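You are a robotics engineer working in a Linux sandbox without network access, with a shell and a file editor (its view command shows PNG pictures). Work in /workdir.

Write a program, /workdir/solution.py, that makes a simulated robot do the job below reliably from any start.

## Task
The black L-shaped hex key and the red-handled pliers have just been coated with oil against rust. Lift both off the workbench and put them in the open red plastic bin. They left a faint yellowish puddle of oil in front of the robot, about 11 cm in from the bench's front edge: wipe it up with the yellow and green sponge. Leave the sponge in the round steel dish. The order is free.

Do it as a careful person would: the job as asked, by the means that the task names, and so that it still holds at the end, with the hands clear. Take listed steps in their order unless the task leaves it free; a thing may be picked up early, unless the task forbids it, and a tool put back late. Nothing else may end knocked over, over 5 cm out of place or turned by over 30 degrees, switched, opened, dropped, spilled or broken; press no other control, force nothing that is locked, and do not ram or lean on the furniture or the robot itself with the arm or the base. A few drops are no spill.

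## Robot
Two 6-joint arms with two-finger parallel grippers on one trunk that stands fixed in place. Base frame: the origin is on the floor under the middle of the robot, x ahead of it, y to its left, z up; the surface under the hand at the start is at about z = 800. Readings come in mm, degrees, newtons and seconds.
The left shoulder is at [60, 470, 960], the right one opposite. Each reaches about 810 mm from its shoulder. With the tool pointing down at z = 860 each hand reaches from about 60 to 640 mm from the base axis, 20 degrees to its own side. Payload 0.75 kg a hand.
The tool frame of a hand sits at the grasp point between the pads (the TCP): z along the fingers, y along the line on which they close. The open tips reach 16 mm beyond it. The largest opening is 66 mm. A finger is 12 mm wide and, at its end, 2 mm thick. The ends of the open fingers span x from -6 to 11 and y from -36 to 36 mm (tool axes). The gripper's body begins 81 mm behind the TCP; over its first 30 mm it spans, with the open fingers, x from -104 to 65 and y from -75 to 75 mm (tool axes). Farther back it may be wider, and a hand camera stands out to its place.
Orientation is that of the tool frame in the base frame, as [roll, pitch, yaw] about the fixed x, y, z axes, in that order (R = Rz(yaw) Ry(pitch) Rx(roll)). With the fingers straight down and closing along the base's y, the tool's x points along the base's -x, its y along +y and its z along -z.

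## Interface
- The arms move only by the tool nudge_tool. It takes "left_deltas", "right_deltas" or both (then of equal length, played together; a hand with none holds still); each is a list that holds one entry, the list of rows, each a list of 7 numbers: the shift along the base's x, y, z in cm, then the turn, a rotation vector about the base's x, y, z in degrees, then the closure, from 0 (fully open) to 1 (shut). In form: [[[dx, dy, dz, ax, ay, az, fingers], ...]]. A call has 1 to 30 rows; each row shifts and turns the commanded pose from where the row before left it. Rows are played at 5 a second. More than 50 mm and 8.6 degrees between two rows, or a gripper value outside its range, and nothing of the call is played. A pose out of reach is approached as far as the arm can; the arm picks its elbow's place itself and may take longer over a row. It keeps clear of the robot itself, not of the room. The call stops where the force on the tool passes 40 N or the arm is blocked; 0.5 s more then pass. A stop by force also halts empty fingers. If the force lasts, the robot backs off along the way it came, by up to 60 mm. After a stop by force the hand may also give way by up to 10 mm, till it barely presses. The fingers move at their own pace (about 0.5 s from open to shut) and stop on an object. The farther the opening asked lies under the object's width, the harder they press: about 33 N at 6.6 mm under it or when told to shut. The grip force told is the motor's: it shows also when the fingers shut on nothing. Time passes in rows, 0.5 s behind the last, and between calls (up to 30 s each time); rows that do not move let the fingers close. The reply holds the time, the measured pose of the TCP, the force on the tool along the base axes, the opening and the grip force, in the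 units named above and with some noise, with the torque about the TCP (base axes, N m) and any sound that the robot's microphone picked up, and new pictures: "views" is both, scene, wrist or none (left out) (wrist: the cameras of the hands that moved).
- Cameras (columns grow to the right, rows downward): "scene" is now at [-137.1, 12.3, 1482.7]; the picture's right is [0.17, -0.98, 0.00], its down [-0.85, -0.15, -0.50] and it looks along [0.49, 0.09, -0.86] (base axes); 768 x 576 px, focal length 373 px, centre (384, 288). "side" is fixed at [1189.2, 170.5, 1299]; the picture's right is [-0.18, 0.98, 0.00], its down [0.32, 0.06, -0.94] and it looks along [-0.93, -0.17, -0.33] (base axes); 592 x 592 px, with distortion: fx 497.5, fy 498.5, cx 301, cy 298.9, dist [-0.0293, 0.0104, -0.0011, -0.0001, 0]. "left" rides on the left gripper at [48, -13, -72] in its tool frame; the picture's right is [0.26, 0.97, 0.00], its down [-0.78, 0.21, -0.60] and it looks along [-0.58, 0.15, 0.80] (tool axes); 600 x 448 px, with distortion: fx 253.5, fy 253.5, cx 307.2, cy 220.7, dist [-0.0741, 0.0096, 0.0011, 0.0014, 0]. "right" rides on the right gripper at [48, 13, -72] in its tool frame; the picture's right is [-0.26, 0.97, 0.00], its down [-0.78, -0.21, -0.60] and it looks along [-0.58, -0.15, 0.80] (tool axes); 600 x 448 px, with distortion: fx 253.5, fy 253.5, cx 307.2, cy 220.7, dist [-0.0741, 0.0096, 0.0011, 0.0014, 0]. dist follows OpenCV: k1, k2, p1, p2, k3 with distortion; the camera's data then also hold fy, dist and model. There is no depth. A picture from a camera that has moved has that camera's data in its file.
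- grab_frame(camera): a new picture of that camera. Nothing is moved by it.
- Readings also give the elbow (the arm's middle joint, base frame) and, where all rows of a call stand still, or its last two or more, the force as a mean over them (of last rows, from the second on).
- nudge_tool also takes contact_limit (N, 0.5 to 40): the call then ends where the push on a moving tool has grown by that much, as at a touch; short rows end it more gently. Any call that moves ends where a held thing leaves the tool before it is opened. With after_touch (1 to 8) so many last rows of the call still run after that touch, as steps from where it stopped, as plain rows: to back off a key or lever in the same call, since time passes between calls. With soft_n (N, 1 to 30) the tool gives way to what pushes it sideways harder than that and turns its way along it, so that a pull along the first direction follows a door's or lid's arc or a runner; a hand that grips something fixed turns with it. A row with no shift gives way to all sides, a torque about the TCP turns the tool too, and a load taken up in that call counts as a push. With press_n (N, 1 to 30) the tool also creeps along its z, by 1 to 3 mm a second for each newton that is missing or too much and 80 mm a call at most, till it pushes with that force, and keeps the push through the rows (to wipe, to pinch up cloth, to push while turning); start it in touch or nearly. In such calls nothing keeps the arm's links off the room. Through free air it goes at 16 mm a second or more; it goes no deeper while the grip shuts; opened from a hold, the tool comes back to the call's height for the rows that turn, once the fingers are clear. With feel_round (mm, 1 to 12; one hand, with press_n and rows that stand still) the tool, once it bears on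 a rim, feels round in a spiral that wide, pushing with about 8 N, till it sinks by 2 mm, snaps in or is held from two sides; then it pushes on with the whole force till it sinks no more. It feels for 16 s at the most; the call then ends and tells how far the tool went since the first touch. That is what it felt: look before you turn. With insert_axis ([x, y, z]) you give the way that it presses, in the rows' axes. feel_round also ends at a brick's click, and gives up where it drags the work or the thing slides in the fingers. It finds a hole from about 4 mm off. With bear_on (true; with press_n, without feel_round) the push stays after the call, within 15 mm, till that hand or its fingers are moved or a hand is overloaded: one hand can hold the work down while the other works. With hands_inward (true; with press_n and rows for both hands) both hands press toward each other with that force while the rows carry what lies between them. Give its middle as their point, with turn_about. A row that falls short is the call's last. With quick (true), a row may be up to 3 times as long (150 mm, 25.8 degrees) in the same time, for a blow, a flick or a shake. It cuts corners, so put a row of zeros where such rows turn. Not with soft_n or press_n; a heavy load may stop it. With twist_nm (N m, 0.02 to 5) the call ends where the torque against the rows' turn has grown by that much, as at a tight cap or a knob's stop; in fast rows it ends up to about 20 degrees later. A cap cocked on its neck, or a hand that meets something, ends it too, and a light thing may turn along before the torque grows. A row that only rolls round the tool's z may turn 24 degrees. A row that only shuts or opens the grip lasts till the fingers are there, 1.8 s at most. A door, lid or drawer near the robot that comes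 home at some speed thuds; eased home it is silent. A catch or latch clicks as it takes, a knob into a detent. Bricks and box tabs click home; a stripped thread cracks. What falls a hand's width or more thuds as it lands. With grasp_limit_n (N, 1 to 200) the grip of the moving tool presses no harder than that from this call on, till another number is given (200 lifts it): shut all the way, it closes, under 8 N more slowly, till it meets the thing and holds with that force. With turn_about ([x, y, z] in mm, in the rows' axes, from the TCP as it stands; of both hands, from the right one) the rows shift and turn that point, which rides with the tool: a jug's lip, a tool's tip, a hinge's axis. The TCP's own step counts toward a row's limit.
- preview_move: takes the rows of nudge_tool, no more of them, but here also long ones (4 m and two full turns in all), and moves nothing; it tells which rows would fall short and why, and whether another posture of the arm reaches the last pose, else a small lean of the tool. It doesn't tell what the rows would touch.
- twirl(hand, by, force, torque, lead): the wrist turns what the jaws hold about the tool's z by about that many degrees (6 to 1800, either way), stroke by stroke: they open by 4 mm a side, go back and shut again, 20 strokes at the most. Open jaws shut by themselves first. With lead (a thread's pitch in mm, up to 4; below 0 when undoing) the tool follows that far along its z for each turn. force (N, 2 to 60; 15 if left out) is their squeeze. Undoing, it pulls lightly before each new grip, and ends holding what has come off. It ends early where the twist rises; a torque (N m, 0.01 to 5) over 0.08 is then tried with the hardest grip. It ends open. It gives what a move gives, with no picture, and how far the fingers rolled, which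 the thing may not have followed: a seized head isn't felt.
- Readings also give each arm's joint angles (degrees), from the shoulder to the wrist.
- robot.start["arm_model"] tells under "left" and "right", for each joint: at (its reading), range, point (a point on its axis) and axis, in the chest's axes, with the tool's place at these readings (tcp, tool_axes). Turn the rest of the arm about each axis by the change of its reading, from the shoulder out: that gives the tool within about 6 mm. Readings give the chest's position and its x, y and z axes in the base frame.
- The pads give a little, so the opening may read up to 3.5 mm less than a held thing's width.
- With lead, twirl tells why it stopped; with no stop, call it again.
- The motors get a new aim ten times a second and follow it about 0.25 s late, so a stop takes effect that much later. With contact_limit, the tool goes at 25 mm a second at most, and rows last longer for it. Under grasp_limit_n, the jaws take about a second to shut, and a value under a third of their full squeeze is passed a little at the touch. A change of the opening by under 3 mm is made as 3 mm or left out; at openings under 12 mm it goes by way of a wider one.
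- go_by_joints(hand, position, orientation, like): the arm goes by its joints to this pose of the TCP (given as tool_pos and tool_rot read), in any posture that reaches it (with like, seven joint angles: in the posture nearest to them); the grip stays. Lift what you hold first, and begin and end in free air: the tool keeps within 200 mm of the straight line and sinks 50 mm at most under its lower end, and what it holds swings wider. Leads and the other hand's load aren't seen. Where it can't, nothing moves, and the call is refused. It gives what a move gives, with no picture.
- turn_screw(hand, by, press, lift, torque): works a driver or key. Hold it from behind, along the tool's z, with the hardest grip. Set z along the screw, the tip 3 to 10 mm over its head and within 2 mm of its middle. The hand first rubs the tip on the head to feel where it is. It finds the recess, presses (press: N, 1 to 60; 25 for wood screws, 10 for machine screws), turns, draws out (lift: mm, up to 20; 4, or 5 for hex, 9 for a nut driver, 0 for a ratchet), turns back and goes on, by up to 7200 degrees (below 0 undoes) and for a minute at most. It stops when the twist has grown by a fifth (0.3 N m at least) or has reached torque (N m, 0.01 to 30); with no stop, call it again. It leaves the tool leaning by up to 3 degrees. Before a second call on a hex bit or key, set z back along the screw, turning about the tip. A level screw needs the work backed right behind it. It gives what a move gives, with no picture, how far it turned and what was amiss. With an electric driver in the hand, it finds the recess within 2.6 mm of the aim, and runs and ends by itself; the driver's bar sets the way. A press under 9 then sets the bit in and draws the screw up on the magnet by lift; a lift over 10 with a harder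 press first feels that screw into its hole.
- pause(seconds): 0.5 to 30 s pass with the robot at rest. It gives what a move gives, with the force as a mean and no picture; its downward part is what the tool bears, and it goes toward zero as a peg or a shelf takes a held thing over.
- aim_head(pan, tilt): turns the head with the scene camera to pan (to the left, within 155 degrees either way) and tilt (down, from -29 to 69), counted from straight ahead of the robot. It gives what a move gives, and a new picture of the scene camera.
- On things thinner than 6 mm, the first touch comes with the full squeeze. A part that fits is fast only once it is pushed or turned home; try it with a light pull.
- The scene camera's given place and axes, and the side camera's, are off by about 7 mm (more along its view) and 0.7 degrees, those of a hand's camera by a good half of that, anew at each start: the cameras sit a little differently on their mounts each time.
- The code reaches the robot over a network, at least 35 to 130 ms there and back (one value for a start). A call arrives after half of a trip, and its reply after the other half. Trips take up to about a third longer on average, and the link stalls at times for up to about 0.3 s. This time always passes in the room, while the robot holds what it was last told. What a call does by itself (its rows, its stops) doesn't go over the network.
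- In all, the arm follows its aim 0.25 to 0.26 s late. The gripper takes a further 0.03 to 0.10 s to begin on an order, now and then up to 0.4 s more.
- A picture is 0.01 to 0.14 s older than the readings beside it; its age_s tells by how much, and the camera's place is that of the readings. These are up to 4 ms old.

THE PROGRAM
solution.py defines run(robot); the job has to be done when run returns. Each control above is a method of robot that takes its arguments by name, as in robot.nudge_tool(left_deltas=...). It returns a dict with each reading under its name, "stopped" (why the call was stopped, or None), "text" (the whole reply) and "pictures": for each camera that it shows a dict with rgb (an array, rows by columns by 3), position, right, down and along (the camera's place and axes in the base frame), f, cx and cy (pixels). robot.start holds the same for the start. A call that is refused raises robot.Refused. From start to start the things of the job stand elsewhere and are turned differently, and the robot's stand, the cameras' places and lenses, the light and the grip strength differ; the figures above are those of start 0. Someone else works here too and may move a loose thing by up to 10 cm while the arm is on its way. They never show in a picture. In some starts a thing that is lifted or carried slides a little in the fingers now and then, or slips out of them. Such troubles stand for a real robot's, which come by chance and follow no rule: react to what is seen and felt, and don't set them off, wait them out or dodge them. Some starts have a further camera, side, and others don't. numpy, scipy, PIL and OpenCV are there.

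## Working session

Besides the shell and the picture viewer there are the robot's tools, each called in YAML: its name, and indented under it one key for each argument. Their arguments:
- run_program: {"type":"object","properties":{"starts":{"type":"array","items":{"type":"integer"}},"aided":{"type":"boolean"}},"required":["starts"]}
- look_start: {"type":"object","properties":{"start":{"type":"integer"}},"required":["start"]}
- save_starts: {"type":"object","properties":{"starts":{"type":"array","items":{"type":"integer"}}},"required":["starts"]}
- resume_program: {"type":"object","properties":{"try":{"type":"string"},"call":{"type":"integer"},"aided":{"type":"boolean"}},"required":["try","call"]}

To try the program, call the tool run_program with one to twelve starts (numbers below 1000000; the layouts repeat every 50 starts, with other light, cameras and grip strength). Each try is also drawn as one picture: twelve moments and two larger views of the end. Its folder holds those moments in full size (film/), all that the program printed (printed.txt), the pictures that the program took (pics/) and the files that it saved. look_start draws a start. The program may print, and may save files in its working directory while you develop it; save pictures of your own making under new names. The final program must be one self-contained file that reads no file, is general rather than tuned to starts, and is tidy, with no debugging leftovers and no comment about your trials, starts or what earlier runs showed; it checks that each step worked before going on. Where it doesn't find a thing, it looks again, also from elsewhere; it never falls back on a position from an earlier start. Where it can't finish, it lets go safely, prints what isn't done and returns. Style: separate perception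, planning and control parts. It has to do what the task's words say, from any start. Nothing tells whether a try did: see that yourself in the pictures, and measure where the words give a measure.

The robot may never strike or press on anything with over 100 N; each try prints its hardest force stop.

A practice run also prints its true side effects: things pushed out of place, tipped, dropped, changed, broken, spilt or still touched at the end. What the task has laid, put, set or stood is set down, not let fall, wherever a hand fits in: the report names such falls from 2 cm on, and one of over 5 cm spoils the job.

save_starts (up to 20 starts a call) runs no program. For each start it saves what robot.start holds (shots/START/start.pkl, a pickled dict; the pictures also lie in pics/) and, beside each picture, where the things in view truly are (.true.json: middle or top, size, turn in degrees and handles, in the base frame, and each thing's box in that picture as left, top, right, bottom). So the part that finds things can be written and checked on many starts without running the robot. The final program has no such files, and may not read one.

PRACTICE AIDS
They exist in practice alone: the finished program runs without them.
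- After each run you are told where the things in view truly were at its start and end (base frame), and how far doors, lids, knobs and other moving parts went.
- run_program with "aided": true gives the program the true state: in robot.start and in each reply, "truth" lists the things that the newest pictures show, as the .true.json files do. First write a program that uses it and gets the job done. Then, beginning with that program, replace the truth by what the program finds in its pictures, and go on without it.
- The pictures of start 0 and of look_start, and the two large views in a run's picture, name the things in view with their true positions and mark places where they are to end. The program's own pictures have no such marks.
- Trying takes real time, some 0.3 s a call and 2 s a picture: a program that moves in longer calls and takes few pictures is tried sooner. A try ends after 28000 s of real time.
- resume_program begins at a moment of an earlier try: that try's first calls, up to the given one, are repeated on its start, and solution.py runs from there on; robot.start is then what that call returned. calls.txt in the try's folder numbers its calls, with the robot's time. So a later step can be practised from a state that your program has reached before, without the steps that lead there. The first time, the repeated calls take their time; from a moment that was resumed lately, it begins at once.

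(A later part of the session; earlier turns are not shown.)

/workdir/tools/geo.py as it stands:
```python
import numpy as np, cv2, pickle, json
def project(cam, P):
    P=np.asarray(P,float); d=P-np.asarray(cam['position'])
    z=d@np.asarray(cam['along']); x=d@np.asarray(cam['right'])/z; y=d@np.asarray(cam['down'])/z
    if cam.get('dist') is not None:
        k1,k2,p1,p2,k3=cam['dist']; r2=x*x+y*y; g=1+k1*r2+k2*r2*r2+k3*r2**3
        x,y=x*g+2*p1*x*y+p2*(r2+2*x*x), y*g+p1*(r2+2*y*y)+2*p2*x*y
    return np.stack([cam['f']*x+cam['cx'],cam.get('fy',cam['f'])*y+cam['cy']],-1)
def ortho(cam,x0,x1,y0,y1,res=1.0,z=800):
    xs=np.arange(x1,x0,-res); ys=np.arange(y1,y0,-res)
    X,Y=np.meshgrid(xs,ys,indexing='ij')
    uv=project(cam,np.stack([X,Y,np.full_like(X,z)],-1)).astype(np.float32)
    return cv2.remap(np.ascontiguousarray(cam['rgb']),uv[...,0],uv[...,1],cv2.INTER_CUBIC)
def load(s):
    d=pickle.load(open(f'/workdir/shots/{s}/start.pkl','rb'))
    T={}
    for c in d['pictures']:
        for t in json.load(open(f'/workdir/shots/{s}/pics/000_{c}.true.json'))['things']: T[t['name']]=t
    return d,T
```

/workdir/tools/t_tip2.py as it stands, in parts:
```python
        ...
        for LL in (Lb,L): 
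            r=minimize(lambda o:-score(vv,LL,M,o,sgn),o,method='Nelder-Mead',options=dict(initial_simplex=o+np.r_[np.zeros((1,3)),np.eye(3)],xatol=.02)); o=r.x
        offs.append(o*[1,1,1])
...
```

View /workdir/view/a.png

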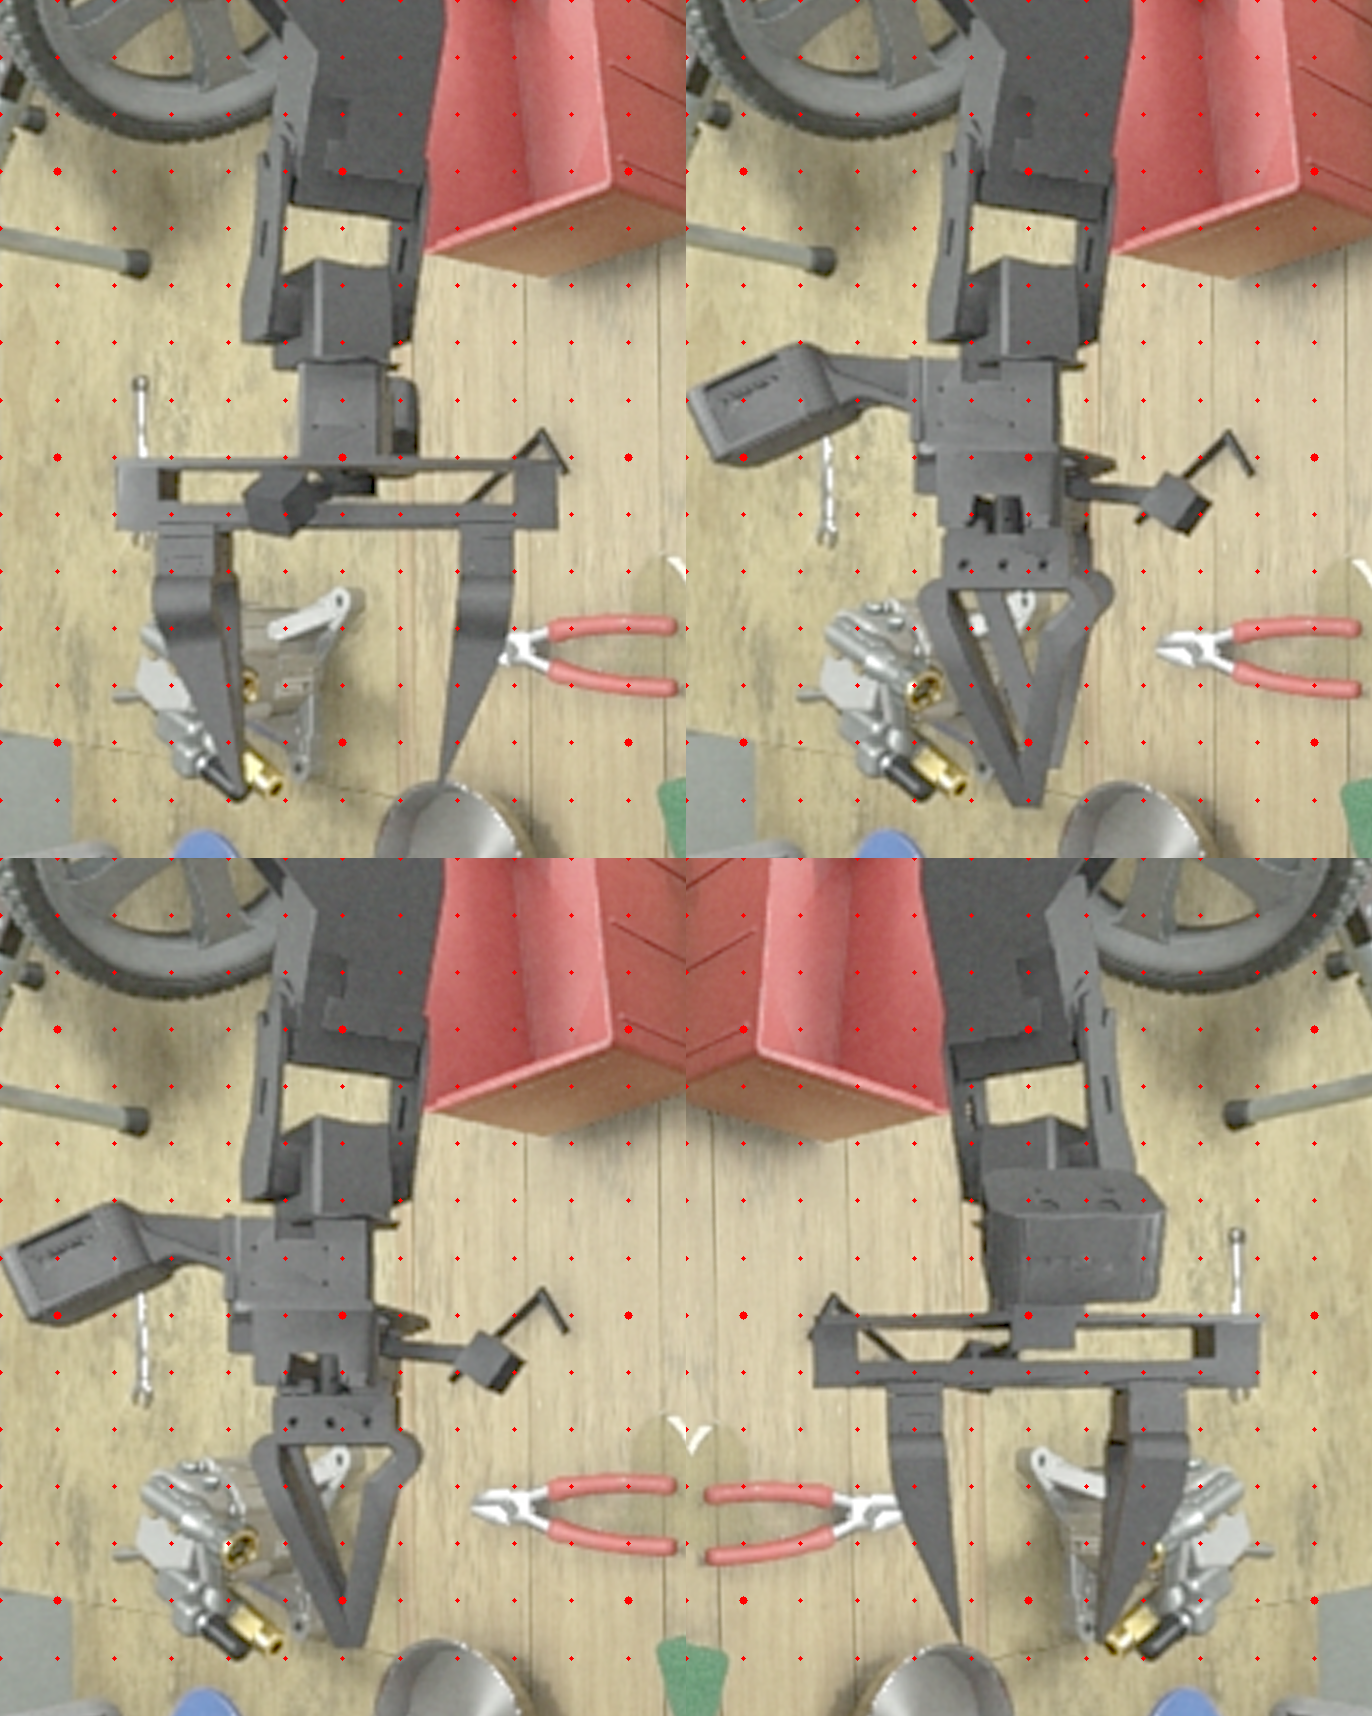

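```bash
cd /workdir; mkdir -p src; cat > src/a_models.py <<'E'
"""Put the oiled hex key and pliers in the bin, wipe up the oil, leave the sponge in the dish.

Lengths are in mm and angles in radians. The working frame is the base frame as the head
camera sees it: every hand picture is registered to the wood grain in the head's picture,
which tells where the hand really is.

Parts: models (shapes), perception, planning, control, and the job itself.
"""
from dataclasses import dataclass
from functools import cached_property, lru_cache
from itertools import product

import cv2
import numpy as np
from scipy.ndimage import map_coordinates
from scipy.optimize import least_squares, minimize
from scipy.spatial import ConvexHull
from scipy.spatial.transform import Rotation

DEG = np.pi / 180


# ======================================================================================
# Models: the bench, the things and the hand
# ======================================================================================

BENCH = 800.0
ZONE_MIDDLE, ZONE_HALF = (450.0, 0.0), (250.0, 560.0)   # where things are looked for


def spin(angle):
    c, s = np.cos(angle), np.sin(angle)
    return np.array([[c, -s], [s, c]])


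def wrap(angle):
    return (angle + np.pi) % (2 * np.pi) - np.pi


def turned(rotvec):
    return Rotation.from_rotvec(rotvec).as_matrix()


def span(low, high, step):
    return np.linspace(low, high, int(np.ceil(abs(high - low) / step)) + 1)


def corners(xs, ys, zs):
    return np.array(list(product(xs, ys, zs)), float)


def to_strokes(points, strokes):
    """Signed distance from 2-D points to round-ended strokes (start, end, radius)."""
    distances = []
    for start, end, radius in strokes:
        way = np.subtract(end, start)
        along = np.clip((points - start) @ way / (way @ way), 0, 1)
        distances.append(np.linalg.norm(points - start - along[..., None] * way, axis=-1) - radius)
    return np.min(distances, axis=0)


def to_rectangle(points, half, rounding=0.0):
    out = np.abs(points) - np.array(half) + rounding
    return np.linalg.norm(np.maximum(out, 0), axis=-1) + np.minimum(out.max(-1), 0) - rounding


def both_sides(strokes):
    return strokes + [((a[0], -a[1]), (b[0], -b[1]), r) for a, b, r in strokes]


PLIERS_GRIPS = both_sides([((-98, 20.5), (-68, 21), 6.3), ((-68, 21), (-40, 19.5), 6.3),
                           ((-40, 19.5), (-7, 14.5), 6.8)])
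PLIERS_STEEL = both_sides([((0, 13), (18, 7), 3.5), ((24, 4), (52, 4), 8), ((52, 3), (68, 0), 5)])
KEY_ARMS = [((0, 0), (106, 0), 4.2), ((0, 0), (0, 33), 4.2)]
DISH_RADIUS, DISH_FLOOR_RADIUS = 75.0, 61.0
SPONGE_HALF = (45.0, 30.0)
BIN_HALF, BIN_WALL, BIN_HEIGHT, BIN_LIP, BIN_LIP_HALF = (117.5, 74.5), 4.0, 125.0, 68.0, 62.0
FLOOR = 3.0   # of the bin and of the dish


@dataclass(frozen=True)
class Kind:
    """A kind of thing, in its own frame, and the flat mark by which it is recognised."""
    name: str
    outline: object          # signed distance to its footprint
    height: float
    radius: float
    colour: str
    mark: object             # signed distance to the part that has this colour
    mark_height: float
    rim: float = 6.0         # width of the band round the mark that must not have the colour
    symmetry: float = 2 * np.pi
    handed: bool = False
    hollow: float = np.inf   # deeper than this inside, the mark may be covered


KEY = Kind("hex key", lambda p: to_strokes(p, KEY_ARMS), 9, 112, "thin dark",
           lambda p: to_strokes(p, KEY_ARMS), 4.5, handed=True)
PLIERS = Kind("pliers", lambda p: to_strokes(p, PLIERS_GRIPS + PLIERS_STEEL), 17, 108, "red",
              lambda p: to_strokes(p, PLIERS_GRIPS), 8)
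SPONGE = Kind("sponge", lambda p: to_rectangle(p, SPONGE_HALF, 6), 32, 55, "green",
              lambda p: to_rectangle(p, SPONGE_HALF, 6), 31, symmetry=np.pi)
DISH = Kind("dish", lambda p: np.linalg.norm(p, axis=-1) - DISH_RADIUS, 42, 76, "steel",
            lambda p: np.linalg.norm(p, axis=-1) - DISH_RADIUS + 1, 42, rim=10, symmetry=0, hollow=20)
BIN = Kind("bin", lambda p: to_rectangle(p, BIN_HALF), BIN_HEIGHT, 140, "red", None, 0)


@dataclass(frozen=True)
class Thing:
    """A thing where it was seen; side is -1 for the hex key lying on its other face."""
    kind: Kind
    x: float
    y: float
    yaw: float
    side: int = 1
    match: float = 1.0       # how well its visible part fits, up to 1
    visible: float = 1.0     # share of it that was in view

    @property
    def xy(self):
        return np.array([self.x, self.y])

    def world(self, local):
        return (np.asarray(local, float) * [1, self.side]) @ spin(self.yaw).T + self.xy

    def local(self, points):
        return ((np.asarray(points)[..., :2] - self.xy) @ spin(self.yaw)) * [1, self.side]

    def distance(self, points):
        return self.kind.outline(self.local(points))

    def shift_from(self, other):
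        """The farthest that any part of the thing lies from where it does in other."""
        turn = self.kind.symmetry
        angle = abs((self.yaw - other.yaw + turn / 2) % turn - turn / 2) if turn else 0.0
        flipped = 60.0 * (self.side != other.side)
        return np.linalg.norm(self.xy - other.xy) + angle * self.kind.radius + flipped


@lru_cache(None)
def footprint(kind, step=7.0):
    """Points along the edge of a thing's footprint."""
    axis = span(-kind.radius, kind.radius, 1.0)
    points = np.stack(np.meshgrid(axis, axis), -1).reshape(-1, 2)
    edge = points[np.abs(kind.outline(points)) < 0.6]
    return edge[np.unique(np.round(edge / step), axis=0, return_index=True)[1]]


def bin_faces():
    """The bin's floor and walls as quadrilaterals; its low end is at +x."""
    (a, b), top, lip, gap = np.array(BIN_HALF) - 1, BIN_HEIGHT, BIN_LIP, BIN_LIP_HALF
    c, d = a - 3, b - 2
    faces = [[(-c, -d, 0), (c, -d, 0), (c, d, 0), (-c, d, 0)],
             [(-c, -d, 0), (-c, d, 0), (-a, b, top), (-a, -b, top)],
             [(c, -d, 0), (c, d, 0), (a, b, lip), (a, -b, lip)]]
    for s in (-1, 1):
        faces += [[(-c, s * d, 0), (c, s * d, 0), (a, s * b, top), (-a, s * b, top)],
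                  [(a, s * gap, lip), (a, s * b, lip), (a, s * b, top), (a, s * gap, top)]]
    return np.array(faces, float)


MAX_OPENING = 66.0
TIP = np.array([4.0, 0.0, 16.0])   # between the fingertips, in the tool frame
WRIST = 199.7                      # from the wrist joint to the TCP
TOOL_DOWN = np.diag([-1.0, 1.0, -1.0])
# Cross-sections of a finger: z, least x, greatest x, thickness.
FINGER = [(16, -1, 9, 2), (-10, -10, 16, 11), (-35, -19, 23, 23), (-52, -25, 30, 27), (-77, -19, 22, 27)]
# Outline of the left hand's open fingertips as its camera sees them; the right is its mirror image.
TIP_OUTLINE = np.array([[(11.5, -43.0, 0.6), (9.2, -33.3, 16), (-0.6, -33.2, 16), (-2.0, -33, -21.7)],
                        [(11.5, 44.5, -5.9), (8.4, 33.0, 16), (-0.9, 32.7, 16), (-5.1, 33, -2.5)]])


def finger_parts(opening):
    parts = []
    for s in (-1, 1):
        rings = [corners((x0, x1), (s * opening / 2, s * (opening / 2 + t)), (z,)) for z, x0, x1, t in FINGER]
        parts += [np.vstack(pair) for pair in zip(rings, rings[1:])]
    return parts


def body_parts(sign):
    """Rail, plate, motor, the two camera housings and the wrist, as convex point sets."""
    return [corners((-18, 18), (-76, 76), (-100, -77)),
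            np.vstack([corners((-32, 32), (-30, 30), (-101, -97)), corners((-18, 18), (-76, 76), (-101,))]),
            corners((-64, 20), (-16, 16), (-135, -114)),
            corners((20, 65), (-27 * sign, -2 * sign), (-96, -71)),
            np.vstack([corners((x,), (-23, 23), (z,))
                       for x, z in ((-107, -96), (-119, -122), (-75, -141), (-62, -116))]),
            corners((-34, 34), (-34, 34), (-235, -140))]


def skin(part, step=8.0):
    """Points all over the surface of a convex part."""
    points = []
    for a, b, c in part[ConvexHull(part).simplices]:
        n = int(max(np.linalg.norm(a - b), np.linalg.norm(b - c), np.linalg.norm(c - a)) / step * 2) + 1
        points += [a + (b - a) * i / n + (c - a) * j / n for i in range(n + 1) for j in range(n + 1 - i)]
    points = np.vstack([part, points])
    keep = np.unique(np.round(points / step), axis=0, return_index=True)[1]
    return np.vstack([part, points[keep]])


@lru_cache(None)
def hand_points(sign, opening):
    """Points on the side of the hand that faces the bench, measured from between the tips."""
    points = [skin(part) for part in finger_parts(opening)]
    for part in body_parts(sign):
        surface = skin(part)
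        points += [part, surface[surface[:, 2] > part[:, 2].max() - 26]]
    points = np.vstack(points) - TIP
    return points[np.unique(np.round(points / 5), axis=0, return_index=True)[1]]


E
cat > src/b_perception.py <<'E'
# ======================================================================================
# Perception
# ======================================================================================

class Grid:
    """A raster on the bench; rows run along x and columns along y."""

    def __init__(self, middle, half, step):
        half = np.broadcast_to(half, 2)
        self.step = step
        self.origin = np.array(middle[:2], float) - half
        self.shape = tuple(int(2 * h / step) + 1 for h in half)

    def xy(self, index):
        return self.origin + np.asarray(index) * self.step

    def index(self, xy):
        return (np.asarray(xy)[..., :2] - self.origin) / self.step

    @cached_property
    def points(self):
        return self.xy(np.moveaxis(np.indices(self.shape), 0, -1))


def at_height(xy, height):
    return np.concatenate([xy, np.full(xy.shape[:-1] + (1,), BENCH + height)], -1)


def ramp(value, zero, one):
    return np.clip((value - zero) / (one - zero), 0, 1)


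def disc(radius):
    size = 2 * int(round(radius)) + 1
    return cv2.getStructuringElement(cv2.MORPH_ELLIPSE, (size, size))


def blur(image, sigma):
    return cv2.GaussianBlur(image.astype(np.float32), (0, 0), sigma)


def masked_blur(image, mask, sigma):
    return blur(image * mask, sigma) / (blur(mask, sigma) + 1e-4)


def climb(score, start, steps, tolerance=0.02):
    """The nearest maximum of score."""
    start, steps = np.array(start, float), np.array(steps, float)
    simplex = np.vstack([np.zeros(len(start)), np.eye(len(start))])
    found = minimize(lambda x: -score(start + x * steps), simplex[0], method="Nelder-Mead",
                     options={"initial_simplex": simplex, "xatol": tolerance, "fatol": 1e-3})
    return start + found.x * steps


class View:
    """A picture with its camera. Tones are log(R/G), log(B/G) and log(G), less the wood's."""

    def __init__(self, picture, wood_tone=None):
        self.rgb = np.ascontiguousarray(picture["rgb"])
        self.position = np.array(picture["position"], float)
        axes = np.array([picture["right"], picture["down"], picture["along"]]).T
        self.axes = Rotation.from_matrix(axes).as_matrix()
        self.focal = np.array([picture["f"], picture.get("fy", picture["f"])])
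        self.centre = np.array([picture["cx"], picture["cy"]])
        self.distortion = picture.get("dist")
        self.clear = np.ones(self.rgb.shape[:2], np.float32)
        red, green, blue = np.moveaxis(np.log(blur(self.rgb, 0.6) + 4), -1, 0)
        tones = np.dstack([red - green, blue - green, green])
        self.wood_tone = self._wood_tone(tones, wood_tone)
        self.tones = tones - self.wood_tone

    def _wood_tone(self, tones, earlier):
        grid = Grid(ZONE_MIDDLE, (170, 500), 4)
        samples = self.from_above(tones, grid, 0)[self.from_above(self.clear, grid, 0) > 0.99]
        tone = np.array([0.11, -0.38, 4.8], np.float32) if earlier is None else earlier
        windows = [(0.25, 0.22, 1.1), (0.1, 0.12, 0.6)] if earlier is None else [(0.08, 0.1, 0.6)]
        for window in windows:
            alike = samples[np.all(np.abs(samples - tone) < window, axis=1)]
            if len(alike) > 300:
                tone = np.median(alike, axis=0)
        return tone

    def project(self, points):
        seen = (points - self.position) @ self.axes
        x, y = np.moveaxis(np.clip(seen[..., :2] / np.maximum(seen[..., 2:], 1e-3), -2, 2), -1, 0)
        if self.distortion is not None:
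            k1, k2, p1, p2, k3 = self.distortion
            r2 = x * x + y * y
            gain = 1 + r2 * (k1 + r2 * (k2 + r2 * k3))
            x, y = (x * gain + 2 * p1 * x * y + p2 * (r2 + 2 * x * x),
                    y * gain + p1 * (r2 + 2 * y * y) + 2 * p2 * x * y)
        return np.stack([x, y], -1) * self.focal + self.centre

    def from_above(self, image, grid, height):
        """The image resampled on a level plane; zero outside the picture."""
        pixels = self.project(at_height(grid.points, height)).astype(np.float32)
        return cv2.remap(image, pixels[..., 0], pixels[..., 1], cv2.INTER_LINEAR)

    def sample(self, image, points):
        return map_coordinates(image, np.moveaxis(self.project(points), -1, 0)[::-1], order=1)

    def hide(self, parts, margin):
        """Marks what these convex parts cover as not in view."""
        covered = np.zeros(self.clear.shape, np.uint8)
        for part in parts:
            cv2.fillConvexPoly(covered, cv2.convexHull(self.project(part).round().astype(np.int32)), 1)
        self.clear[cv2.dilate(covered, disc(margin)) > 0] = 0

    @cached_property
    def colours(self):
        """For each colour, how surely each pixel has it."""
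        u, v, light = np.moveaxis(self.tones, -1, 0)
        red, green = ramp(u, 0.14, 0.34), ramp(u, -0.2, -0.42) * ramp(v, 0.35, 0.25)
        grey = ramp(v, 0.08, 0.2) * ramp(np.abs(u + 0.1), 0.25, 0.15)
        wood = (np.abs(u) < 0.11) & (v < 0.13) & (v > -0.25) & (light > -0.85) & (light < 0.45)
        dark = np.maximum(ramp(light, -0.3, -0.9), grey * ramp(light, 0.1, -0.2))
        return {"red": red, "green": green, "steel": grey, "wood": wood.astype(np.float32),
                "yellow": ramp(v, -0.25, -0.45) * (1 - red), "dark": dark * (1 - red) * (1 - green)}


# ---- where a hand's camera is --------------------------------------------------------

def wood_grain(view, grid, finest):
    """The bench's grain from above, at even contrast, and where it shows."""
    wood = cv2.morphologyEx(view.colours["wood"], cv2.MORPH_CLOSE, np.ones((2, 2), np.uint8))
    shows = view.from_above(cv2.erode(wood, np.ones((5, 5), np.uint8)) * view.clear, grid, 0) > 0.99
    light = view.from_above(view.tones[..., 2], grid, 0)
    grain = (masked_blur(light, shows, finest / grid.step) - masked_blur(light, shows, 9 / grid.step)) * shows
    contrast = np.sqrt(masked_blur(grain * grain, shows, 20 / grid.step)) + 0.01
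    return np.clip(grain / contrast, -2, 2).astype(np.float32), shows.astype(np.float32)


def match_patches(grain, shows, reference, reference_shows, reach, size=26):
    """For patches of grain: their places, their places in the reference, and the likeness."""
    padded, matches = np.pad(reference, reach), []
    for i, j in product(*(range(0, n - size, size // 2) for n in grain.shape)):
        patch, mask = grain[i:i + size, j:j + size], shows[i:i + size, j:j + size]
        if mask.mean() < 0.5 or reference_shows[i:i + size, j:j + size].mean() < 0.5:
            continue
        area = padded[i:i + size + 2 * reach, j:j + size + 2 * reach]
        energy = np.maximum(cv2.matchTemplate(area * area, mask, cv2.TM_CCORR), 0.2 * size * size)
        like = cv2.matchTemplate(area, patch, cv2.TM_CCORR) / np.sqrt((patch * patch).sum() * energy + 1e-6)
        u, v = np.unravel_index(like.argmax(), like.shape)
        if like[u, v] > 0.3 and 0 < u < 2 * reach and 0 < v < 2 * reach:
            fine = [(a - c) / (2 * (a - 2 * b + c) - 1e-9) for a, b, c in (like[u - 1:u + 2, v], like[u, v - 1:v + 2])]
            place = np.argwhere(mask).mean(0) + (i, j)
            matches.append([*place, *(place + (u - reach, v - reach) + fine), like[u, v]])
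    matches = np.array(matches).reshape(-1, 5)
    return matches[:, :2], matches[:, 2:4], matches[:, 4]


def register(view, reference, doubt, doubt_angle):
    """Corrects the view's camera so that its wood grain lies on the reference's. False if it can't."""
    position, axes = view.position, view.axes
    height = position[2] - BENCH
    grid = Grid(position + axes[:, 2] * height * 0.6, min(300, 1.3 * height + 40), 2.0)
    known = wood_grain(reference, grid, 1.5)
    change, agree = np.zeros(6), np.zeros(0, bool)
    for reach, scales in ((2 * doubt + 2 * doubt_angle * height, (12, 6, 3)), (12, (4, 2)), (6, (1.5,))):
        here, there, likeness = match_patches(*wood_grain(view, grid, 2.2), *known, int(reach / grid.step))
        if len(here) < 10:
            agree = np.zeros(0, bool)
            break
        rays = (at_height(grid.xy(here), 0) - view.position) @ view.axes @ axes.T

        def misses(x):
            start, ways = position + x[:3], rays @ turned(x[3:]).T
            return start[:2] + ways[:, :2] * ((BENCH - start[2]) / ways[:, 2:]) - grid.xy(there)

        def residuals(x, scale):
            miss = misses(x)
            square = (miss * miss).sum(1) + 1e-9
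            weight = 2 * likeness * np.sqrt(np.log1p(square / scale ** 2) / square)
            return np.r_[(miss * weight[:, None]).ravel(), x[:3] / doubt, x[3:] / doubt_angle]

        for scale in scales:
            change = least_squares(residuals, change, args=(scale,), method="lm", max_nfev=200,
                                   x_scale=[5, 5, 5, 0.03, 0.03, 0.03]).x
        view.position, view.axes = position + change[:3], turned(change[3:]) @ axes
        agree = (np.linalg.norm(misses(change), axis=1) < 2.5) & (likeness > 0.55)
    if agree.sum() >= 14 and agree.mean() > 0.55:
        return True
    view.position, view.axes = position, axes
    return False


def camera_offset(view, tcp, tool, sign):
    """How far a hand's camera sits from its nominal place (tool axes), by the open fingertips.

    Returns the offset and how crisply the fingertips showed."""
    outline = TIP_OUTLINE * [1, sign, 1]
    share = np.linspace(0.1, 0.9, 9)[:, None]
    bright = np.log(blur(view.rgb.max(2), 0.8) + 10)

    def contrast(image, offset):
        pixels = view.project((outline - offset) @ tool.T + tcp)
        starts, ways = pixels[:, :-1, None], np.diff(pixels, axis=1)[:, :, None]
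        outward = ways[..., ::-1] * [1, -1] / np.linalg.norm(ways, axis=-1, keepdims=True)
        outward *= 1.5 * sign * np.array([1, -1])[:, None, None, None]
        outer, inner = (map_coordinates(image, np.moveaxis(starts + ways * share + s * outward, -1, 0)[::-1], order=1)
                        for s in (1, -1))
        return np.clip(outer - inner, -1, 1.5).mean()

    soft = blur(bright, 2)
    offset = max(corners(span(-9, 9, 1.5), span(-7.5, 7.5, 1.5), span(-9, 9, 3)), key=lambda o: contrast(soft, o))
    for image in (soft, bright):
        offset = climb(lambda o: contrast(image, o), offset, (1, 1, 1))
    return offset, contrast(bright, offset)


# ---- where the things are ------------------------------------------------------------

@lru_cache(None)
def template(kind, step):
    """Points in and round a thing's mark, with weights that sum to 1/2 and to -1/2."""
    axis = span(-kind.radius - kind.rim, kind.radius + kind.rim, step)
    points = np.stack(np.meshgrid(axis, axis), -1).reshape(-1, 2)
    depth = kind.mark(points)
    inside, around = (depth < 0) & (depth > -kind.hollow), (depth > 0) & (depth < kind.rim)
    weights = inside / inside.sum() / 2 - around / around.sum() / 2
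    return points[inside | around], weights[inside | around]


def evidence(view, kind, grid, floor):
    """From above: 1 where the mark's colour shows, -1 where another does, 0 where nothing is seen."""
    height = floor + kind.mark_height
    clear = (view.from_above(view.clear, grid, height) > 0.99).astype(np.float32)
    if kind.colour == "thin dark":
        dark = view.from_above(view.colours["dark"], grid, height) * clear
        has = dark - cv2.morphologyEx(dark, cv2.MORPH_OPEN, disc(9 / grid.step))
    else:
        has = view.from_above(view.colours[kind.colour], grid, height)
    return (2 * has - 1) * clear


def refine(view, thing, floor=0.0):
    """The best fit of a flat mark close to where the thing is thought to lie."""
    kind = thing.kind
    grid = Grid(thing.xy, kind.radius + 40, 1.0)
    points, weights = template(kind, 1.5)
    sharp = evidence(view, kind, grid, floor)

    def values(image, pose):
        return map_coordinates(image, grid.index(Thing(kind, *pose, thing.side).world(points)).T, order=1)

    pose = (thing.x, thing.y, thing.yaw)
    for image, step in ((blur(sharp, 2.5), 3), (blur(sharp, 0.8), 1)):
        pose = climb(lambda p: weights @ values(image, p), pose, (step, step, step * DEG), 0.05)
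    seen = values(np.abs(sharp) > 0, pose) * np.abs(weights)
    match = weights @ values(sharp, pose) / max(seen.sum(), 0.05)
    return Thing(kind, *pose, thing.side, match, 2 * seen[weights > 0].sum())


def find_flat(view, kind, middle=ZONE_MIDDLE, half=ZONE_HALF, floor=0.0):
    """The best fit of a flat mark anywhere in an area."""
    grid = Grid(middle, np.add(half, 40), 3.0)
    image = evidence(view, kind, grid, floor)
    points, weights = template(kind, 1.5)
    size = 2 * int((kind.radius + kind.rim) / grid.step + 2) + 1
    peaks = []
    yaws = np.arange(0, kind.symmetry, 5 * DEG) if kind.symmetry else [0.0]
    for yaw, side in product(yaws, (1, -1) if kind.handed else (1,)):
        kernel = np.zeros((size, size), np.float32)
        cells = np.round(Thing(kind, 0, 0, yaw, side).world(points) / grid.step).astype(int) + size // 2
        np.add.at(kernel, tuple(cells.T), weights)
        score = cv2.filter2D(image, -1, kernel, borderType=cv2.BORDER_CONSTANT)
        best = np.unravel_index(score.argmax(), score.shape)
        peaks.append((score[best], Thing(kind, *grid.xy(best), yaw, side)))
    rivals = []
    for _, thing in sorted(peaks, key=lambda peak: -peak[0]):
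        if len(rivals) < 3 and all(thing.shift_from(other) > 40 for other in rivals):
            rivals.append(thing)
    return max((refine(view, thing, floor) for thing in rivals), key=lambda t: t.match * t.visible)


def bin_in_picture(view, thing):
    faces = bin_faces()
    return view.project(np.dstack([thing.world(faces[..., :2]), BENCH + faces[..., 2]]))


def find_bin(view):
    """The bin, by its red silhouette in a picture of the head camera; None if nothing is red."""
    grid = Grid(ZONE_MIDDLE, ZONE_HALF, 4.0)
    red = view.colours["red"]
    solid = cv2.morphologyEx((view.from_above(red * view.clear, grid, 62) > 0.5).astype(np.uint8),
                             cv2.MORPH_OPEN, disc(4))
    count, _, stats, middles = cv2.connectedComponentsWithStats(solid)
    if count < 2:
        return None
    middle = grid.xy(middles[1 + stats[1:, cv2.CC_STAT_AREA].argmax()][::-1])
    origin, size, zoom = view.project(at_height(middle, 62)).round() - 130, 260, 2
    to_window = np.array([[zoom, 0, -zoom * origin[0]], [0, zoom, -zoom * origin[1]]])
    clear, has = (cv2.warpAffine(image, to_window, (size * zoom,) * 2) for image in (view.clear, red))
    signed = (2 * has - 1) * clear

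    def silhouette(pose):
        mask = np.zeros(signed.shape, np.uint8)
        for face in (bin_in_picture(view, Thing(BIN, *pose)) - origin) * zoom:
            cv2.fillConvexPoly(mask, np.round(face * 16).astype(np.int32), 1, shift=4)
        return mask

    def score(pose):
        mask = silhouette(pose)
        return cv2.mean(signed, mask)[0] * cv2.countNonZero(mask) / 1e3

    rough = [climb(score, (*middle, yaw), (15, 15, 10 * DEG), 0.15) for yaw in np.arange(0, 2 * np.pi, 45 * DEG)]
    best = max(rough, key=score)
    pose = max((climb(score, best + (0, 0, turn), (4, 4, 3 * DEG)) for turn in (0, np.pi)), key=score)
    mask = silhouette(pose) > 0
    return Thing(BIN, *pose, 1, signed[mask].sum() / max(clear[mask].sum(), 1), clear[mask].mean())


def find(view, kind):
    return find_bin(view) if kind is BIN else find_flat(view, kind)


E
cat > tools/t_find.py <<'E'
import sys,time
sys.path.insert(0,'tools')
from geo import load
exec(open('src/a_models.py').read()+open('src/b_perception.py').read())
np.set_printoptions(precision=1,suppress=True,linewidth=200)
print(len(hand_points(1,66)))
def robot_parts(d,h):
    R=Rotation.from_euler('xyz',d[h+'_tool_rot'],degrees=True).as_matrix(); p=np.array(d[h+'_tool_pos']); s=1 if h=='left' else -1
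    cube=corners(*[(-35,35)]*3); el=np.array(d[h+'_elbow'])
    return [q@R.T+p for q in finger_parts(66)+body_parts(s)]+[np.vstack([cube+el,cube+e]) for e in (p-WRIST*R[:,2],np.array([60,470*s,960]))]
for s in range(30):
    d,T=load(s); t=time.time(); v=View(d['pictures']['scene']); v.hide(robot_parts(d,'left')+robot_parts(d,'right'),6)
    out=f'{s:2d}'
    c=T['sponge']['corners']; e=np.diff(np.array(c)[:3,:2],axis=0); e=e[np.argmax(np.linalg.norm(e,axis=1))]
    for k,n,loc,yaw in ((BIN,'parts bin',(0,0),T['parts bin']['yaw']-90),(KEY,'hex key',(53,16.5),T['hex key']['yaw']+90),(PLIERS,'pliers',(-17,-7),T['pliers']['yaw']),(SPONGE,'sponge',(0,0),np.degrees(np.arctan2(e[1],e[0]))),(DISH,'steel parts dish',(0,0),0)):
        f=find(v,k); sym=360 if k in(BIN,KEY,PLIERS) else 180
        out+=f" |{k.name[:3]} {f.world(loc)-T[n]['centre'][:2]} {0 if k is DISH else (np.degrees(f.yaw)-yaw+sym/2)%sym-sym/2:.0f} {'' if f.side>0 else 'M'} {f.match:.2f} {f.visible:.1f}"
    print(out,round(time.time()-t,1))
E
python3 tools/t_find.py
```

```text
1327
 0 |bin [7.2 0.8] -1  0.96 1.0 |hex [ 6.8 -4. ] -1 M 0.73 1.0 |pli [ 6.9 -2.2] -1  0.75 1.0 |spo [ 2.  -2.5] -0  0.72 1.0 |dis [ 4.2 -5.6] 0  0.74 0.9 1.8
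 1 |bin [1.3 3.5] 0  0.98 1.0 |hex [1.6 0.9] 0 M 0.68 1.0 |pli [ 5.7 -0.5] 0  0.73 1.0 |spo [ 0.6 -2.4] 1  0.65 1.0 |dis [ 3.7 -3.8] 0  0.83 0.8 1.7
 2 |bin [9.3 5.6] 0  0.89 1.0 |hex [10.8  8.8] 0 M 0.66 1.0 |pli [ 8.  11.3] 2  0.51 1.0 |spo [12.  12.2] 1  0.84 1.0 |dis [ 9.1 14.1] 0  0.88 0.6 1.7
 3 |bin [7.1 4.3] -0  1.00 1.0 |hex [9.8 2.2] -1 M 0.62 1.0 |pli [7.3 1.4] -0  0.72 1.0 |spo [ 3.9 -2.3] -0  0.61 1.0 |dis [4.8 0.4] 0  0.86 0.4 1.6
 4 |bin [11.7 -0.4] 1  0.99 0.9 |hex [13.1 -5.5] -0 M 0.59 1.0 |pli [15.5 -6. ] -0  0.71 1.0 |spo [  6.  -10.6] 0  0.62 1.0 |dis [ 10.7 -12.7] 0  0.74 0.7 1.7
 5 |bin [-6.8 -3.2] 2  0.85 0.9 |hex [-12.1   6.3] 1 M 0.59 1.0 |pli [-6.2  7.5] 0  0.77 1.0 |spo [-5.6 11.9] 1  0.82 1.0 |dis [-9.4 11.5] 0  0.90 0.9 1.8
 6 |bin [-11.7 -13.3] -0  0.86 1.0 |hex [-18.7  -7.9] -1 M 0.65 1.0 |pli [-13.3  -7. ] -0  0.79 1.0 |spo [-13.4  -4.6] 1  0.79 1.0 |dis [-17.3  -5.3] 0  0.87 1.0 1.8
 7 |bin [ 10.6 -11.7] -2  0.90 1.0 |hex [  6.7 -13.2] -1 M 0.72 1.0 |pli [ 5.6 -9.6] -1  0.75 1.0 |spo [  0.2 -10.3] -1  0.79 1.0 |dis [ -0.9 -11. ] 0  0.82 1.0 1.8
 8 |bin [-3.6 13.2] -0  1.00 1.0 |hex [-4.   8.8] 0 M 0.70 1.0 |pli [-1.5  8.9] 0  0.76 1.0 |spo [-4.6  5.8] 1  0.71 1.0 |dis [-4.2  6.2] 0  0.83 0.9 1.8
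 9 |bin [16.8 10.5] -0  0.98 1.0 |hex [19.6  3.2] -0 M 0.67 1.0 |pli [21.1  2.6] -0  0.73 1.0 |spo [11.1  0.5] 1  0.66 1.0 |dis [17.2 -1.8] 0  0.77 1.0 1.8
10 |bin [3.7 1.8] 2  0.87 1.0 |hex [5.5 3. ] 1 M 0.55 0.8 |pli [5.1 4.7] 1  0.76 1.0 |spo [4.7 5.1] 2  0.82 1.0 |dis [4.4 6.6] 0  0.83 1.0 1.8
11 |bin [-1.9 14.4] -0  0.95 1.0 |hex [-4.2 15.5] 0 M 0.58 1.0 |pli [-3.6 12.2] 1  0.77 1.0 |spo [-5.7 13.3] 0  0.73 1.0 |dis [-5.4 14.1] 0  0.90 1.0 1.7
12 |bin [-13.2   1.5] 1  0.99 1.0 |hex [-17.1   2.7] 1 M 0.39 1.0 |pli [-11.7   0.1] 1  0.77 1.0 |spo [-12.5  -1.2] 0  0.71 1.0 |dis [-12.2  -0.7] 0  0.82 1.0 1.7
13 |bin [-5.5  1.3] 1  0.90 1.0 |hex [-4.8  3. ] 1 M 0.65 0.9 |pli [-6.  3.] 2  0.52 1.0 |spo [-2.9  2.2] -0  0.71 1.0 |dis [-1.7  2.4] 0  0.79 1.0 1.7
14 |bin [4.8 4.7] 1  0.97 1.0 |hex [6.9 0.6] 0 M 0.56 1.0 |pli [ 8.5 -0. ] -0  0.74 1.0 |spo [ 4.8 -5.4] 0  0.68 1.0 |dis [ 5.3 -4.3] 0  0.74 0.9 1.7
15 |bin [-1.6 -0.4] 1  0.97 0.9 |hex [-1.1 -1.2] 1 M 0.70 1.0 |pli [ 1.3 -1.6] 0  0.69 1.0 |spo [ 0.1 -2.3] 1  0.80 1.0 |dis [ 0.4 -1.8] 0  0.85 1.0 1.5
16 |bin [-9.4 -5.8] -0  0.85 1.0 |hex [-16.4  -1. ] 0 M 0.61 1.0 |pli [-16.8   4.1] 1  0.79 1.0 |spo [-15.7   9.1] -1  0.93 1.0 |dis [-23.1  11.8] 0  0.88 0.9 1.6
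17 |bin [4.3 7.8] -1  0.98 0.9 |hex [3.  3.4] -1 M 0.58 0.5 |pli [0.2 2.4] -1  0.74 1.0 |spo [-5.1  1.4] -0  0.81 1.0 |dis [-8.4 -1.5] 0  0.87 0.4 1.5
18 |bin [-6.1  1.1] 0  0.91 1.0 |hex [-6.5  2.7] 0 M 0.74 0.9 |pli [-0.5  3.5] 0  0.76 1.0 |spo [-0.9  2.7] 1  0.78 1.0 |dis [-2.2  3.4] 0  0.86 0.8 1.7
19 |bin [ 5. -0.] 0  0.99 0.7 |hex [ 4.3 -5.3] -0 M 0.55 1.0 |pli [ 4.6 -8.1] -1  0.72 1.0 |spo [-0.6 -9. ] -0  0.64 1.0 |dis [  2.  -13.5] 0  0.79 1.0 1.6
20 |bin [ 4.3 -8.9] 0  0.97 1.0 |hex [  1.4 -11.1] -0 M 0.68 1.0 |pli [  1.3 -10.9] -1  0.75 1.0 |spo [ -3.4 -11.7] -1  0.66 1.0 |dis [ -3.7 -14.5] 0  0.86 0.9 1.6
21 |bin [5.6 2.1] 1  0.90 1.0 |hex [7.6 2.8] -0 M 0.67 1.0 |pli [7.5 4.5] -0  0.74 1.0 |spo [4.7 4.6] -0  0.73 1.0 |dis [4.6 2.5] 0  0.84 1.0 1.7
22 |bin [-0.1 11.7] -0  0.94 0.8 |hex [-2.9  7.4] 0 M 0.64 1.0 |pli [-2.1  8.2] -0  0.57 1.0 |spo [-1.7  9.1] 0  0.74 1.0 |dis [-2.   8.9] 0  0.86 0.9 1.5
23 |bin [-4.5 -6.2] 1  0.85 1.0 |hex [-10.8  -2.4] 0 M 0.70 1.0 |pli [-6.5  0.5] 0  0.77 1.0 |spo [-7.   3.1] 0  0.81 1.0 |dis [-9.4  2.9] 0  0.89 1.0 1.5
24 |bin [12.9  1. ] -0  0.97 1.0 |hex [15.3 -2.8] -1 M 0.58 0.8 |pli [13.8 -1.7] -0  0.74 1.0 |spo [6.5 0.4] -1  0.73 1.0 |dis [ 8.3 -3.9] 0  0.79 1.0 1.4
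25 |bin [ 0.2 15.7] 0  0.98 0.9 |hex [ 2.4 11.1] 1 M 0.59 0.5 |pli [ 5.6 10.5] -0  0.71 1.0 |spo [2.4 6.7] 1  0.72 1.0 |dis [3.4 7.8] 0  0.75 0.8 1.5
26 |bin [-8.6 13.2] -0  0.93 1.0 |hex [-10.4  16.5] 0 M 0.65 1.0 |pli [-7.5 15.6] 0  0.77 1.0 |spo [-9.3 14.6] 1  0.85 1.0 |dis [-10.8  17.7] 0  0.89 1.0 1.6
27 |bin [-4.6  5.8] 0  0.98 1.0 |hex [-3.4  4.6] -0 M 0.58 1.0 |pli [-3.6  3.5] 0  0.74 1.0 |spo [-7.1  1.1] 1  0.71 1.0 |dis [-6.  1.] 0  0.84 0.9 1.6
28 |bin [ 5.  22.7] -1  0.93 1.0 |hex [ 7.3 17.4] -0 M 0.71 1.0 |pli [ 8.5 16.8] 1  0.74 1.0 |spo [ 1.8 13.2] 0  0.69 1.0 |dis [ 4.6 11.1] 0  0.79 1.0 1.7
29 |bin [ 1.  -3.6] 1  0.91 1.0 |hex [1.2 3. ] 1 M 0.65 1.0 |pli [3.1 3.7] 0  0.77 1.0 |spo [0.2 5.7] 1  0.84 1.0 |dis [-2.4  9.1] 0  0.92 0.3 1.7
```

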